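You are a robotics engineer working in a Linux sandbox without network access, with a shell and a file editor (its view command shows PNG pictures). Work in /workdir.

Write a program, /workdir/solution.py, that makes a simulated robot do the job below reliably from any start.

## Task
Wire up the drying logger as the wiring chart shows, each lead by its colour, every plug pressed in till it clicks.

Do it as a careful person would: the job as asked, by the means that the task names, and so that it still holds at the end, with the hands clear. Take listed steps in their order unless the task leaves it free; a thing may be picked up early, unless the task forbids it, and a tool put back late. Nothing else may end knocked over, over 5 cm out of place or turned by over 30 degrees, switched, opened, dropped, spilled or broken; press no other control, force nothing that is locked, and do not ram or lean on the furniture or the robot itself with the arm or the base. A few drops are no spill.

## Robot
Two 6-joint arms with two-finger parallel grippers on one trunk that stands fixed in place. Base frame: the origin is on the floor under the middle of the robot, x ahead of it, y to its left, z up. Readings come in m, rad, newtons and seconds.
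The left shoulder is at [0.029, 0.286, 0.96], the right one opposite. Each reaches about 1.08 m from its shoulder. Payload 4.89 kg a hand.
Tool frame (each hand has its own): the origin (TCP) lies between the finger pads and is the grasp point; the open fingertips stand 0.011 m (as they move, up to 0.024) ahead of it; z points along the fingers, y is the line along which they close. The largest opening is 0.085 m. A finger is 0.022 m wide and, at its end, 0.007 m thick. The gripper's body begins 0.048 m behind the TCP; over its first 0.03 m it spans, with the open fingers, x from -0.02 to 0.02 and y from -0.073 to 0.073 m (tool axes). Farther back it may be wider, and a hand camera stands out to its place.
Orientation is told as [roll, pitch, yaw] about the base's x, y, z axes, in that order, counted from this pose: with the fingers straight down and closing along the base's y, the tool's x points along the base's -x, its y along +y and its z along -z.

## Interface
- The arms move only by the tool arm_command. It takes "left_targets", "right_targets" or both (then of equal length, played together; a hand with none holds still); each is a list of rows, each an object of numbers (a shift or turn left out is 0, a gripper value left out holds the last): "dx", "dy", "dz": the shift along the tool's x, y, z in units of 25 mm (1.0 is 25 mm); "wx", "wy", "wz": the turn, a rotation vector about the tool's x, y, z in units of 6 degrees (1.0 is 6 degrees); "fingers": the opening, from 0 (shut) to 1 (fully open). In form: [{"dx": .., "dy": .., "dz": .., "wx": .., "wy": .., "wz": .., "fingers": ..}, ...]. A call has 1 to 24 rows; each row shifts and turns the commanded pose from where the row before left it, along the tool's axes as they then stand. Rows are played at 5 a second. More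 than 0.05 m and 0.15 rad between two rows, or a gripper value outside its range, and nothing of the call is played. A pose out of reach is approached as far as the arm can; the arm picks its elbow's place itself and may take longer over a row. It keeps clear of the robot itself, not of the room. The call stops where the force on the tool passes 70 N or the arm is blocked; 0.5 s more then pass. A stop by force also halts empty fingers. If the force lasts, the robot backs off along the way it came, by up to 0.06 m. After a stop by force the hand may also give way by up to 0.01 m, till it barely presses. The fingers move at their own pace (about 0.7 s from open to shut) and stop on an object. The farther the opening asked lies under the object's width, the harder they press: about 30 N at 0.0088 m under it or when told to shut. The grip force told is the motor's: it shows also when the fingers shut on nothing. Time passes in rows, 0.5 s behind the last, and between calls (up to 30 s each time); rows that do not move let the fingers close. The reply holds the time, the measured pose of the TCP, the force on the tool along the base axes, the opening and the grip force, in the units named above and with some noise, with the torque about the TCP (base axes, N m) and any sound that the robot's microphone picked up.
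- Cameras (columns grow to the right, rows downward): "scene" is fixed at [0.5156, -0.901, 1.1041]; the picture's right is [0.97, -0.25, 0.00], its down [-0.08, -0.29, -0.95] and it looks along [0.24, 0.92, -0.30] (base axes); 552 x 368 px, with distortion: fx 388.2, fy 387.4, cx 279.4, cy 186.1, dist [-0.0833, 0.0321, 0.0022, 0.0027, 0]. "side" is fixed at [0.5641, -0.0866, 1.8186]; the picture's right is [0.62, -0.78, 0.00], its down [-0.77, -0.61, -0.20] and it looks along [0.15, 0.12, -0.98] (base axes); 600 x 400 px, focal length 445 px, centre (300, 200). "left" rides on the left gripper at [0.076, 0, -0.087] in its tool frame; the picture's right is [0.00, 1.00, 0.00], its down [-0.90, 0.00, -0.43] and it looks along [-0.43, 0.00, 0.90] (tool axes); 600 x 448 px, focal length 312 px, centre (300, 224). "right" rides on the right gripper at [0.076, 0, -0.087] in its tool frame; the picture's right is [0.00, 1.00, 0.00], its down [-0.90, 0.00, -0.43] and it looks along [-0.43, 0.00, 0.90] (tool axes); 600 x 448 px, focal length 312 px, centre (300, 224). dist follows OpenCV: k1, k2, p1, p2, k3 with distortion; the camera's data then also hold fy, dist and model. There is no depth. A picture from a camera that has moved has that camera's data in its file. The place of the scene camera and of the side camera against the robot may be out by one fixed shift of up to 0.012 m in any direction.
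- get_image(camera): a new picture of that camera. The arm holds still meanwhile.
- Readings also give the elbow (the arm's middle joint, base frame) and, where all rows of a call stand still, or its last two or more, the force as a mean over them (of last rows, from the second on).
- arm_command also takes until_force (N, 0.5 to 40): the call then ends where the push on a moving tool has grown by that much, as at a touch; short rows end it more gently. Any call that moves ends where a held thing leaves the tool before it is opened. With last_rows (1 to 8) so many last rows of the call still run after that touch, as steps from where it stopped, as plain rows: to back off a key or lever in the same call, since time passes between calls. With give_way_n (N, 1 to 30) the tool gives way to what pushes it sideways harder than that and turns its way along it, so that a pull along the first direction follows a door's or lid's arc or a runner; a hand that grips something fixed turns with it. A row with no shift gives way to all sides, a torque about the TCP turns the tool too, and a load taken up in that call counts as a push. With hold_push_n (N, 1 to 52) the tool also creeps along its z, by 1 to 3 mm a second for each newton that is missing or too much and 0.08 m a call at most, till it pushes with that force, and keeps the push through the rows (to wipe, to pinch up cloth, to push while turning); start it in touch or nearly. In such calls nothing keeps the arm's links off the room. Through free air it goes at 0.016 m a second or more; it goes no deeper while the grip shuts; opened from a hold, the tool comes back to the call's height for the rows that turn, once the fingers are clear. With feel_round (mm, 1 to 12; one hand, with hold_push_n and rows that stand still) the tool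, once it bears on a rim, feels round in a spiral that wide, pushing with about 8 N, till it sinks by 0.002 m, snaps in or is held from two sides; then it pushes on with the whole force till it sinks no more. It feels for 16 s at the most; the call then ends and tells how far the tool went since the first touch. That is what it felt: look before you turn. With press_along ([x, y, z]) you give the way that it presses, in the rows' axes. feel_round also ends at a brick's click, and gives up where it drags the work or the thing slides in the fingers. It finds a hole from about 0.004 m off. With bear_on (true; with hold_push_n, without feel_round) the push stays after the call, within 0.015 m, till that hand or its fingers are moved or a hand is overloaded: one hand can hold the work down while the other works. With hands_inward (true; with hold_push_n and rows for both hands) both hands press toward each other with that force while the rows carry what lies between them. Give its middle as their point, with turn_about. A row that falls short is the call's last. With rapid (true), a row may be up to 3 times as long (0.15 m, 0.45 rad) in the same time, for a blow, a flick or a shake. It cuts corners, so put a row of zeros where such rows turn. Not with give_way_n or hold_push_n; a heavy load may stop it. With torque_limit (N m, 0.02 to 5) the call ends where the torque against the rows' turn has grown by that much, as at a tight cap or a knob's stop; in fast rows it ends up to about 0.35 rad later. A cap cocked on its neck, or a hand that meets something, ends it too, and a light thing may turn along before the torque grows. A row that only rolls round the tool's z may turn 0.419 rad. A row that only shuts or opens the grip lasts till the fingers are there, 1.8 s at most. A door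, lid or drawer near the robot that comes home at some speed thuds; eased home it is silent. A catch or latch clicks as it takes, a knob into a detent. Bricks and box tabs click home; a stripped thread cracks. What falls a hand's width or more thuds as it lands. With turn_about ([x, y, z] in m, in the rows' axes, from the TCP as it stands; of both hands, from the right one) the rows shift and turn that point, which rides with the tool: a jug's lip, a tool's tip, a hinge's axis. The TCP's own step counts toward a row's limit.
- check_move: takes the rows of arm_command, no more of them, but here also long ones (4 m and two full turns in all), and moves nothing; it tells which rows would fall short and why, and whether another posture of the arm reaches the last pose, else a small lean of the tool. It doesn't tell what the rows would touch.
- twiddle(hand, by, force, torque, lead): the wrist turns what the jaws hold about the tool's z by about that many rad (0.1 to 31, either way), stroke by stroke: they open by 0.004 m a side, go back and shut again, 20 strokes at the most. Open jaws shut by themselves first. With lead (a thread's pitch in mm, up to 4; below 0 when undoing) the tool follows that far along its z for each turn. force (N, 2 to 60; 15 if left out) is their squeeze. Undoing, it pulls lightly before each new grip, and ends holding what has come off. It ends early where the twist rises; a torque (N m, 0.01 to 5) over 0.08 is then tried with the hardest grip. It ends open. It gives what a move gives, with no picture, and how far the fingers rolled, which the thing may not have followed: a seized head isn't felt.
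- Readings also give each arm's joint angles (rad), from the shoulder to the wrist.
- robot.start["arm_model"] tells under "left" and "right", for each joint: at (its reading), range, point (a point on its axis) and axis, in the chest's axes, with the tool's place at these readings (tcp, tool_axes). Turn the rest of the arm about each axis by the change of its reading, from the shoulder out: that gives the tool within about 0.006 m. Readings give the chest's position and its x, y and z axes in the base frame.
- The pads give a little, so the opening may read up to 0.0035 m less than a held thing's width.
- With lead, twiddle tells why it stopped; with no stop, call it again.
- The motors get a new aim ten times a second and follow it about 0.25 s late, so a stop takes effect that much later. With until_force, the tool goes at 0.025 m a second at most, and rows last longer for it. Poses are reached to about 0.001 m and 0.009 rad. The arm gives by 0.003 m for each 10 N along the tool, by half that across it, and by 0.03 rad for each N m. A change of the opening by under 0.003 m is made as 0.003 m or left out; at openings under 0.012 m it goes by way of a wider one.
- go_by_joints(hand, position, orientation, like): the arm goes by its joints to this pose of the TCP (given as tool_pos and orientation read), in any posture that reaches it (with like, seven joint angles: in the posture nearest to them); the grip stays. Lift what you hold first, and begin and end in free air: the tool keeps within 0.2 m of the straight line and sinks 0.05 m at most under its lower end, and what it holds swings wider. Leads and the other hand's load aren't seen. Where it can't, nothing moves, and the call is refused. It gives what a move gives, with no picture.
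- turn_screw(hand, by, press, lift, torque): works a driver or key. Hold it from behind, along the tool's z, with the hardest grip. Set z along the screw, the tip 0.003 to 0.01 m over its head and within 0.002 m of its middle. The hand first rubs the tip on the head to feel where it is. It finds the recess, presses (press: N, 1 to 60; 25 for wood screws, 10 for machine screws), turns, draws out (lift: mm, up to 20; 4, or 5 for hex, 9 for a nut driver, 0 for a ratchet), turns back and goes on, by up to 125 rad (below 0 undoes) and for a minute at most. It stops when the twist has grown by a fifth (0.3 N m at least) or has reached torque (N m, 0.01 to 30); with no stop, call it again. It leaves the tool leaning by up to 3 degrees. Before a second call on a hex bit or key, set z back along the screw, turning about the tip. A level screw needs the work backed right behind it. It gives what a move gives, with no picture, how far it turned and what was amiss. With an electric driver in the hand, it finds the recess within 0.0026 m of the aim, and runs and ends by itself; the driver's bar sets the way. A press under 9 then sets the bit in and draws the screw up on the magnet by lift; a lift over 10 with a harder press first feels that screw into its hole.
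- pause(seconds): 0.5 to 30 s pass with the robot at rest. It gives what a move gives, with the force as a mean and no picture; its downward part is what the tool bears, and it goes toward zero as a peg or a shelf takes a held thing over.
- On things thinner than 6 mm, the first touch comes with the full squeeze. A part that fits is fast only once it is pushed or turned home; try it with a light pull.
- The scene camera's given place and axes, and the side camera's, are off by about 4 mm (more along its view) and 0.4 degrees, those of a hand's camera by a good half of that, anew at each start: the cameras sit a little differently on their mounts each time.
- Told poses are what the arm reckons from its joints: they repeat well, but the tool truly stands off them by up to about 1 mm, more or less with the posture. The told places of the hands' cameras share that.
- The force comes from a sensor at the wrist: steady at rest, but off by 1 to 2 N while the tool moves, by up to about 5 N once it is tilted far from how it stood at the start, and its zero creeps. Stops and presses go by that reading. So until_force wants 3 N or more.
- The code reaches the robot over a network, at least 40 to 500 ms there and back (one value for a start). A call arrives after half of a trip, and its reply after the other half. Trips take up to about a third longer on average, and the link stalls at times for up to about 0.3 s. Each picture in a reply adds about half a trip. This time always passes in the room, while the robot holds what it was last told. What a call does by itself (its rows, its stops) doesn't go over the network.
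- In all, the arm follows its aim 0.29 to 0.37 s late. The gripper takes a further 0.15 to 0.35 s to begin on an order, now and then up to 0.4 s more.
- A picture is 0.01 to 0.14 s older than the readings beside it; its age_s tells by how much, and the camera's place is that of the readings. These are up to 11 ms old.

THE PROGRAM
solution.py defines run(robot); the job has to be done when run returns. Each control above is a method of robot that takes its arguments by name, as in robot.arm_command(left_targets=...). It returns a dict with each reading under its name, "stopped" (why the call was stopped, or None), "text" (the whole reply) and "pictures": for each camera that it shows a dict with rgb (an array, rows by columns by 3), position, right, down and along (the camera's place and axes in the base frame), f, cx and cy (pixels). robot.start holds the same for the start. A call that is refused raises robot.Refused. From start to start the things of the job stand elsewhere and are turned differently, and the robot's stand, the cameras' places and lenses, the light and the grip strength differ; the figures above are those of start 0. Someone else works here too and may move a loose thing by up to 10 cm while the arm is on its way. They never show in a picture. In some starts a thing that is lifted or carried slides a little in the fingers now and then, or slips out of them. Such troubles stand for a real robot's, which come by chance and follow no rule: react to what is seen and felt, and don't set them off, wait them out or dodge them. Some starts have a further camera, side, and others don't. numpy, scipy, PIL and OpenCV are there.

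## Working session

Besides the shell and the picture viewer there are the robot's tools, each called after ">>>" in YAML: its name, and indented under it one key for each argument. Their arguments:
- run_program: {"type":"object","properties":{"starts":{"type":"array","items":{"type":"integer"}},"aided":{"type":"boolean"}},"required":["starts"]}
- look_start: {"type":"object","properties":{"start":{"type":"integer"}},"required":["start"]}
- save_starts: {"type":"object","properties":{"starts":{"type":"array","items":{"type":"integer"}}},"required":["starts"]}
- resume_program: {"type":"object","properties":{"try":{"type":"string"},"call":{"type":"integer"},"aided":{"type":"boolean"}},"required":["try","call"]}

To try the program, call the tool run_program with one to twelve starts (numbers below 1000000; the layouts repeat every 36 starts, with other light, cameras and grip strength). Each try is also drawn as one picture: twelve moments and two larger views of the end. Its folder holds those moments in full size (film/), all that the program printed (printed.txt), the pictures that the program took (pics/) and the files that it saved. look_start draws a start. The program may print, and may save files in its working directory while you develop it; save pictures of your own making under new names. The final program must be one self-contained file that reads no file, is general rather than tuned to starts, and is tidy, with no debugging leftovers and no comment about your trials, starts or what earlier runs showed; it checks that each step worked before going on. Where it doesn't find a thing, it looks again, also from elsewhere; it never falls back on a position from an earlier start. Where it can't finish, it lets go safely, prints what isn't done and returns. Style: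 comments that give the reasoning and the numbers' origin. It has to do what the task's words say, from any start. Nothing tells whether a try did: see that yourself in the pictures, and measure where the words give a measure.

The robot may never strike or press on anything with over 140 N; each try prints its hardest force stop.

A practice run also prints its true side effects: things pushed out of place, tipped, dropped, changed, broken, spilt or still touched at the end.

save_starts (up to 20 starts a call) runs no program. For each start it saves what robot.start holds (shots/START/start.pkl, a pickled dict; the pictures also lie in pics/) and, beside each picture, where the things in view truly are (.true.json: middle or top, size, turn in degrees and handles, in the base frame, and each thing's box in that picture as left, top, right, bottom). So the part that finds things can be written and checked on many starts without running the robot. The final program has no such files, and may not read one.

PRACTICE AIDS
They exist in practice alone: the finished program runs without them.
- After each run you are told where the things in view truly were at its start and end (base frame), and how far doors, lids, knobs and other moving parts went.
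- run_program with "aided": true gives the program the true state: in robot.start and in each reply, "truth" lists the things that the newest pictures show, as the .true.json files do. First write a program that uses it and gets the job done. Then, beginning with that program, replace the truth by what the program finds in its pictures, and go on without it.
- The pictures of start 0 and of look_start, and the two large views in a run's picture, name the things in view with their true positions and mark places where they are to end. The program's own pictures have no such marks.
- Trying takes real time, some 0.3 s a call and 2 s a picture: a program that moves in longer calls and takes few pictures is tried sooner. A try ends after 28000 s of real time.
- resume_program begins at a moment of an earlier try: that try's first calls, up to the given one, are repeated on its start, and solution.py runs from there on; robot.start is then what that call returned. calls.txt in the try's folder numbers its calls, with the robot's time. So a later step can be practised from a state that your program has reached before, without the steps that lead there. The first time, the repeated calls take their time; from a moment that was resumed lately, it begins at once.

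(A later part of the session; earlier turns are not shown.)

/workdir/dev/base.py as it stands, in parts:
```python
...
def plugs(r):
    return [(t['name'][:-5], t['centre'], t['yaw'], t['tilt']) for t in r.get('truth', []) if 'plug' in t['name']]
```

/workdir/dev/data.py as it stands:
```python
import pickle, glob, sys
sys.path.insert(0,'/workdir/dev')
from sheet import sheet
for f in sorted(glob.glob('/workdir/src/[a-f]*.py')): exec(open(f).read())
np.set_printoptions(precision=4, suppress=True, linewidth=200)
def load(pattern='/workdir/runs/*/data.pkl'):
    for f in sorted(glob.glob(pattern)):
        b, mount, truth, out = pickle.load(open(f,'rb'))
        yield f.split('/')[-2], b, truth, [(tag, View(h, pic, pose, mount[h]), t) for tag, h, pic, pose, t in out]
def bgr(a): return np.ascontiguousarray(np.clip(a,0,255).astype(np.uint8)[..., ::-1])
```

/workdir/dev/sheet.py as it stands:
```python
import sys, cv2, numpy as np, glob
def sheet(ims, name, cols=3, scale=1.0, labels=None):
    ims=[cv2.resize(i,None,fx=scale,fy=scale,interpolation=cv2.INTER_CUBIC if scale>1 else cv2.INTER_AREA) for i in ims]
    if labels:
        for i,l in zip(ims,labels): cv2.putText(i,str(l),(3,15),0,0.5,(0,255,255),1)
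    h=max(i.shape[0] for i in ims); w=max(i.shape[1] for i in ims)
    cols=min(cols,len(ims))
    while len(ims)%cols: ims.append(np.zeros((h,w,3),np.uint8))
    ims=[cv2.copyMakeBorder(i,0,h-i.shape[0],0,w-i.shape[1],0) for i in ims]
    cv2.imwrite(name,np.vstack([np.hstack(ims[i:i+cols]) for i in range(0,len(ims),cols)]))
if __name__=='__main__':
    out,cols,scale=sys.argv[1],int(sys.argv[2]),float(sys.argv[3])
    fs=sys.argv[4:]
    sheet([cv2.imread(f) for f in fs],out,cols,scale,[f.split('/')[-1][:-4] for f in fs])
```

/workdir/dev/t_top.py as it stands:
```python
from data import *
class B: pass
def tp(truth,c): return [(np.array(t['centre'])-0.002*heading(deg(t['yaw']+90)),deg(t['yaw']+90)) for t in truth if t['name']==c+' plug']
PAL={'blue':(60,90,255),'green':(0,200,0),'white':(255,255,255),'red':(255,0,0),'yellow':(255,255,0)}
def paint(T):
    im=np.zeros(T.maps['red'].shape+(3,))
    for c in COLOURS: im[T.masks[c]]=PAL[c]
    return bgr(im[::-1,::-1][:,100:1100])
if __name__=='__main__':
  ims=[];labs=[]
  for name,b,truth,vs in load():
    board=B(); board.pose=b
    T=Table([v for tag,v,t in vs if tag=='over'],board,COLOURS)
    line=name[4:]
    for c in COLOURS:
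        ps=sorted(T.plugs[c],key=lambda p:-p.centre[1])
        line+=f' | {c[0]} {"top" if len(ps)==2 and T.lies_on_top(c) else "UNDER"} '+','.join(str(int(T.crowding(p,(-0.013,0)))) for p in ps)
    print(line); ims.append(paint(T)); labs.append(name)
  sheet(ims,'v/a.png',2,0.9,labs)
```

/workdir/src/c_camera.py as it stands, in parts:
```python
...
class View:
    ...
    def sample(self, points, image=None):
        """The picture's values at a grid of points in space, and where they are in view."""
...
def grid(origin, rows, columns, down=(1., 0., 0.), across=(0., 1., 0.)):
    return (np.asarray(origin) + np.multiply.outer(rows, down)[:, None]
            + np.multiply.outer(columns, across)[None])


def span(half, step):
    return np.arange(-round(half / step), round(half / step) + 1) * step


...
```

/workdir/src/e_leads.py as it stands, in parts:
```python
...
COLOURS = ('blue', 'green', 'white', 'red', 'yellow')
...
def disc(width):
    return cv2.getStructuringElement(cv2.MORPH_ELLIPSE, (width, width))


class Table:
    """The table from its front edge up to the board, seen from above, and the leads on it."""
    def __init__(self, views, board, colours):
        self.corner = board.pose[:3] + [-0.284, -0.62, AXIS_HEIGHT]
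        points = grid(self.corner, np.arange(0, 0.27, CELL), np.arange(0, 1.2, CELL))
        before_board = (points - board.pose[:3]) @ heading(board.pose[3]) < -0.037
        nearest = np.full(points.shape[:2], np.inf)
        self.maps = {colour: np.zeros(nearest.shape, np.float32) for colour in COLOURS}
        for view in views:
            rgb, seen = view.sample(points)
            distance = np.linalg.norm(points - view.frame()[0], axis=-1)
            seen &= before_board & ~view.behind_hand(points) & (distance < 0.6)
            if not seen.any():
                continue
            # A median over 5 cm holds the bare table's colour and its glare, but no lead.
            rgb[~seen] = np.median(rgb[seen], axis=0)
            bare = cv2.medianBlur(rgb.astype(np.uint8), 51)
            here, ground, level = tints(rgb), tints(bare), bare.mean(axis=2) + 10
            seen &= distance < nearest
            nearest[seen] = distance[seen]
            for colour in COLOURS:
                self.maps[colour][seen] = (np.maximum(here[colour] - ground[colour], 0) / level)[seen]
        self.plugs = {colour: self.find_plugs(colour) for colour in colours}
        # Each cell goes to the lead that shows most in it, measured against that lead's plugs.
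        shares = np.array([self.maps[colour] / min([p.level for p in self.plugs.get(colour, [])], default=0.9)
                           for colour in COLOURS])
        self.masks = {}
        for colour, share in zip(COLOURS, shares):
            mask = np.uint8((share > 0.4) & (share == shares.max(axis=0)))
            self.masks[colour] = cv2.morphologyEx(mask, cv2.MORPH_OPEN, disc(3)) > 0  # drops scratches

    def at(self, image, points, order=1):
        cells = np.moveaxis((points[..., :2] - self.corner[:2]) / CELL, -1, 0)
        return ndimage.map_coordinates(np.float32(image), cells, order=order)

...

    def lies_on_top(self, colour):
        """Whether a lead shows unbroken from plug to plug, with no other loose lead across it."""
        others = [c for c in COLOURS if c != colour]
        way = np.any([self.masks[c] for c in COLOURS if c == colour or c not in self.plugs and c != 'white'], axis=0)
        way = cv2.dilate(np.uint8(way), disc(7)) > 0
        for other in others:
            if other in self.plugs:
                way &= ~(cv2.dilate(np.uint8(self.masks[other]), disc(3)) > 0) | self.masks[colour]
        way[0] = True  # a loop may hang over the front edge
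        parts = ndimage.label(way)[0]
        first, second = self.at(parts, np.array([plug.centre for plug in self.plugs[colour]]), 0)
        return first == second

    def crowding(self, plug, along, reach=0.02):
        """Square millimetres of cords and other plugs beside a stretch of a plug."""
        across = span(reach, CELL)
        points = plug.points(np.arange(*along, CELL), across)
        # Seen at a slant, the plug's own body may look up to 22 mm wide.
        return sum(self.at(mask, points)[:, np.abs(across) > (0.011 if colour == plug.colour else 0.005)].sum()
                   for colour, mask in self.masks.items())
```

View /workdir/v/a.png

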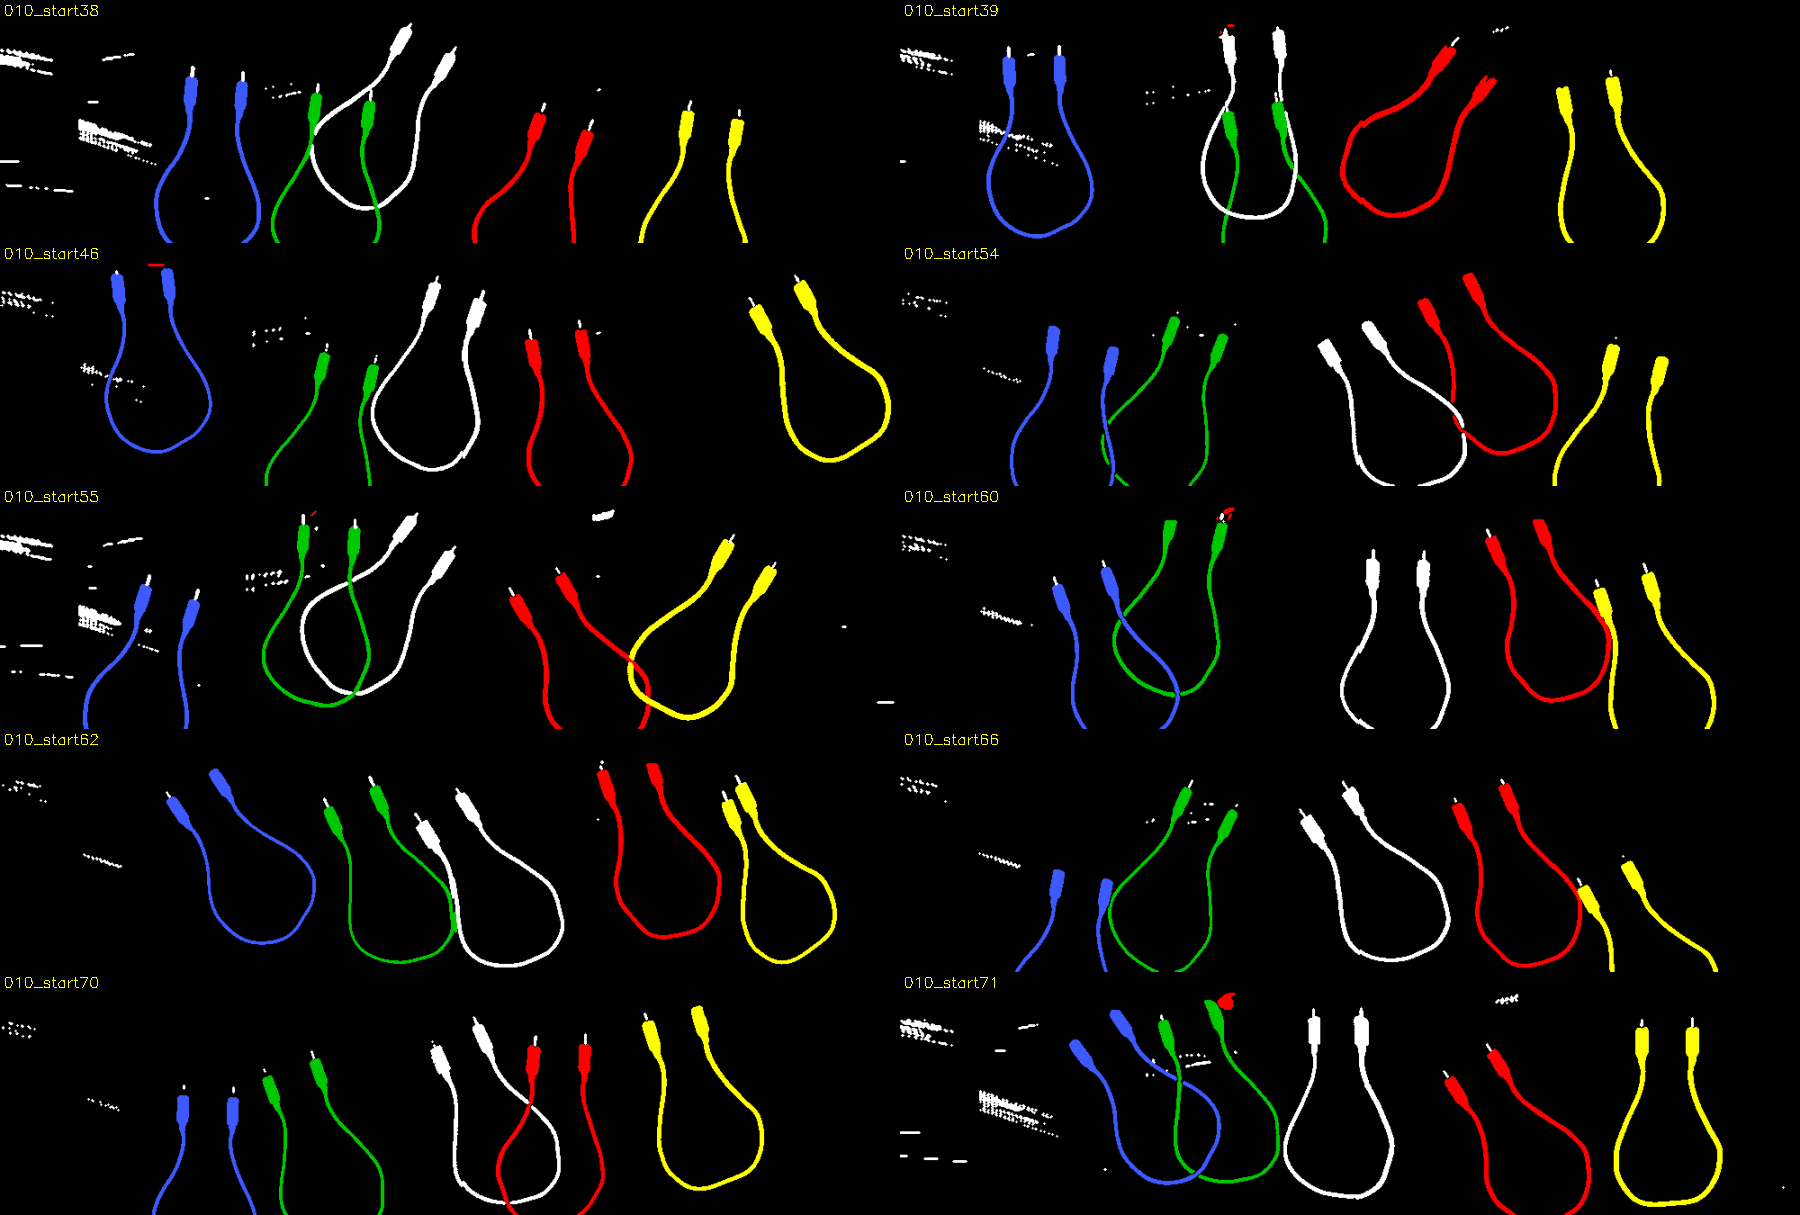

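```bash
cd /workdir && python - <<'E'
s=open('src/e_leads.py').read()
a=s.index("        shares = np.array("); b=s.index("    def at(self")
s=s[:a]+'''        self.shares = {colour: self.maps[colour] / min([p.level for p in self.plugs.get(colour, [])], default=0.9)
                       for colour in COLOURS}
        most = np.max(list(self.shares.values()), axis=0).clip(min=0.4)
        self.masks = {colour: cv2.morphologyEx(np.uint8(share >= most), cv2.MORPH_OPEN, disc(3))  # drops scratches
                      for colour, share in self.shares.items()}

'''+s[b:]
a=s.index("    def lies_on_top"); b=s.index("    def crowding")
s=s[:a]+'''    def unbroken(self, colour):
        """How well a lead shows at its weakest between its plugs: near 0 under another lead."""
        share = self.shares[colour].copy()
        share[0] = 1  # a loop may hang over the front edge
        centres = np.array([plug.centre for plug in self.plugs[colour]])
        for least in np.arange(0.5, 0.04, -0.05):
            parts = self.at(ndimage.label(share > least, np.ones((3, 3)))[0], centres, 0)
            if len(parts) == 2 and parts[0] == parts[1] > 0:
                return least
        return 0.

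'''+s[b:]
open('src/e_leads.py','w').write(s)
s=open('dev/t_top.py').read()
s=s.replace('{"top" if len(ps)==2 and T.lies_on_top(c) else "UNDER"}','{T.unbroken(c):.2f}').replace("im[T.masks[c]]","im[T.masks[c]>0]")
open('dev/t_top.py','w').write(s)
E
python dev/t_top.py
```

```text
start38 | b 0.50 0,0 | g 0.50 67,0 | w 0.00 0,0 | r 0.50 0,0 | y 0.50 0,0
start39 | b 0.50 0,0 | g 0.00 13,39 | w 0.45 0,0 | r 0.50 0,0 | y 0.50 0,0
start46 | b 0.50 0,0 | g 0.50 0,59 | w 0.50 0,0 | r 0.50 0,0 | y 0.50 0,0
start54 | b 0.50 0,0 | g 0.00 4,0 | w 0.00 0,0 | r 0.00 0,0 | y 0.50 0,0
start55 | b 0.50 0,0 | g 0.50 0,0 | w 0.00 0,0 | r 0.00 0,0 | y 0.25 0,0
start60 | b 0.50 0,0 | g 0.00 0,0 | w 0.50 0,0 | r 0.50 0,0 | y 0.50 85,0
start62 | b 0.50 0,0 | g 0.50 0,0 | w 0.50 0,0 | r 0.50 0,0 | y 0.50 42,70
start66 | b 0.50 0,42 | g 0.50 5,0 | w 0.50 0,0 | r 0.50 0,0 | y 0.50 74,0
start70 | b 0.50 0,0 | g 0.50 0,0 | w 0.00 0,0 | r 0.50 0,0 | y 0.50 0,0
start71 | b 0.00 0,0 | g 0.00 0,3 | w 0.50 0,0 | r 0.50 0,0 | y 0.50 0,0
```

```bash
cd /workdir && cat > dev/v4.py <<'E'
from data import *
class B: pass
ims=[]
for name,b,truth,vs in load():
    if name[-2:] not in ('54','55'): continue
    board=B(); board.pose=b
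    o=[v for tag,v,t in vs if tag=='over']
    T=Table(o,board,COLOURS)
    c=[0.665,-0.12] if name[-2:]=='54' else [0.655,-0.21]
    pts=grid([*c,b[2]+.0056],-span(0.05,0.00025),-span(0.05,0.00025))
    ims+= [bgr(o[1].sample(pts)[0])]+[bgr(np.dstack([T.at(T.shares[k],pts)*255]*3)) for k in (('red','white') if name[-2:]=='54' else ('red','yellow'))]
sheet(ims,'v/a.png',3,0.8)
E
python dev/v4.py
```

```text
(no output)
```

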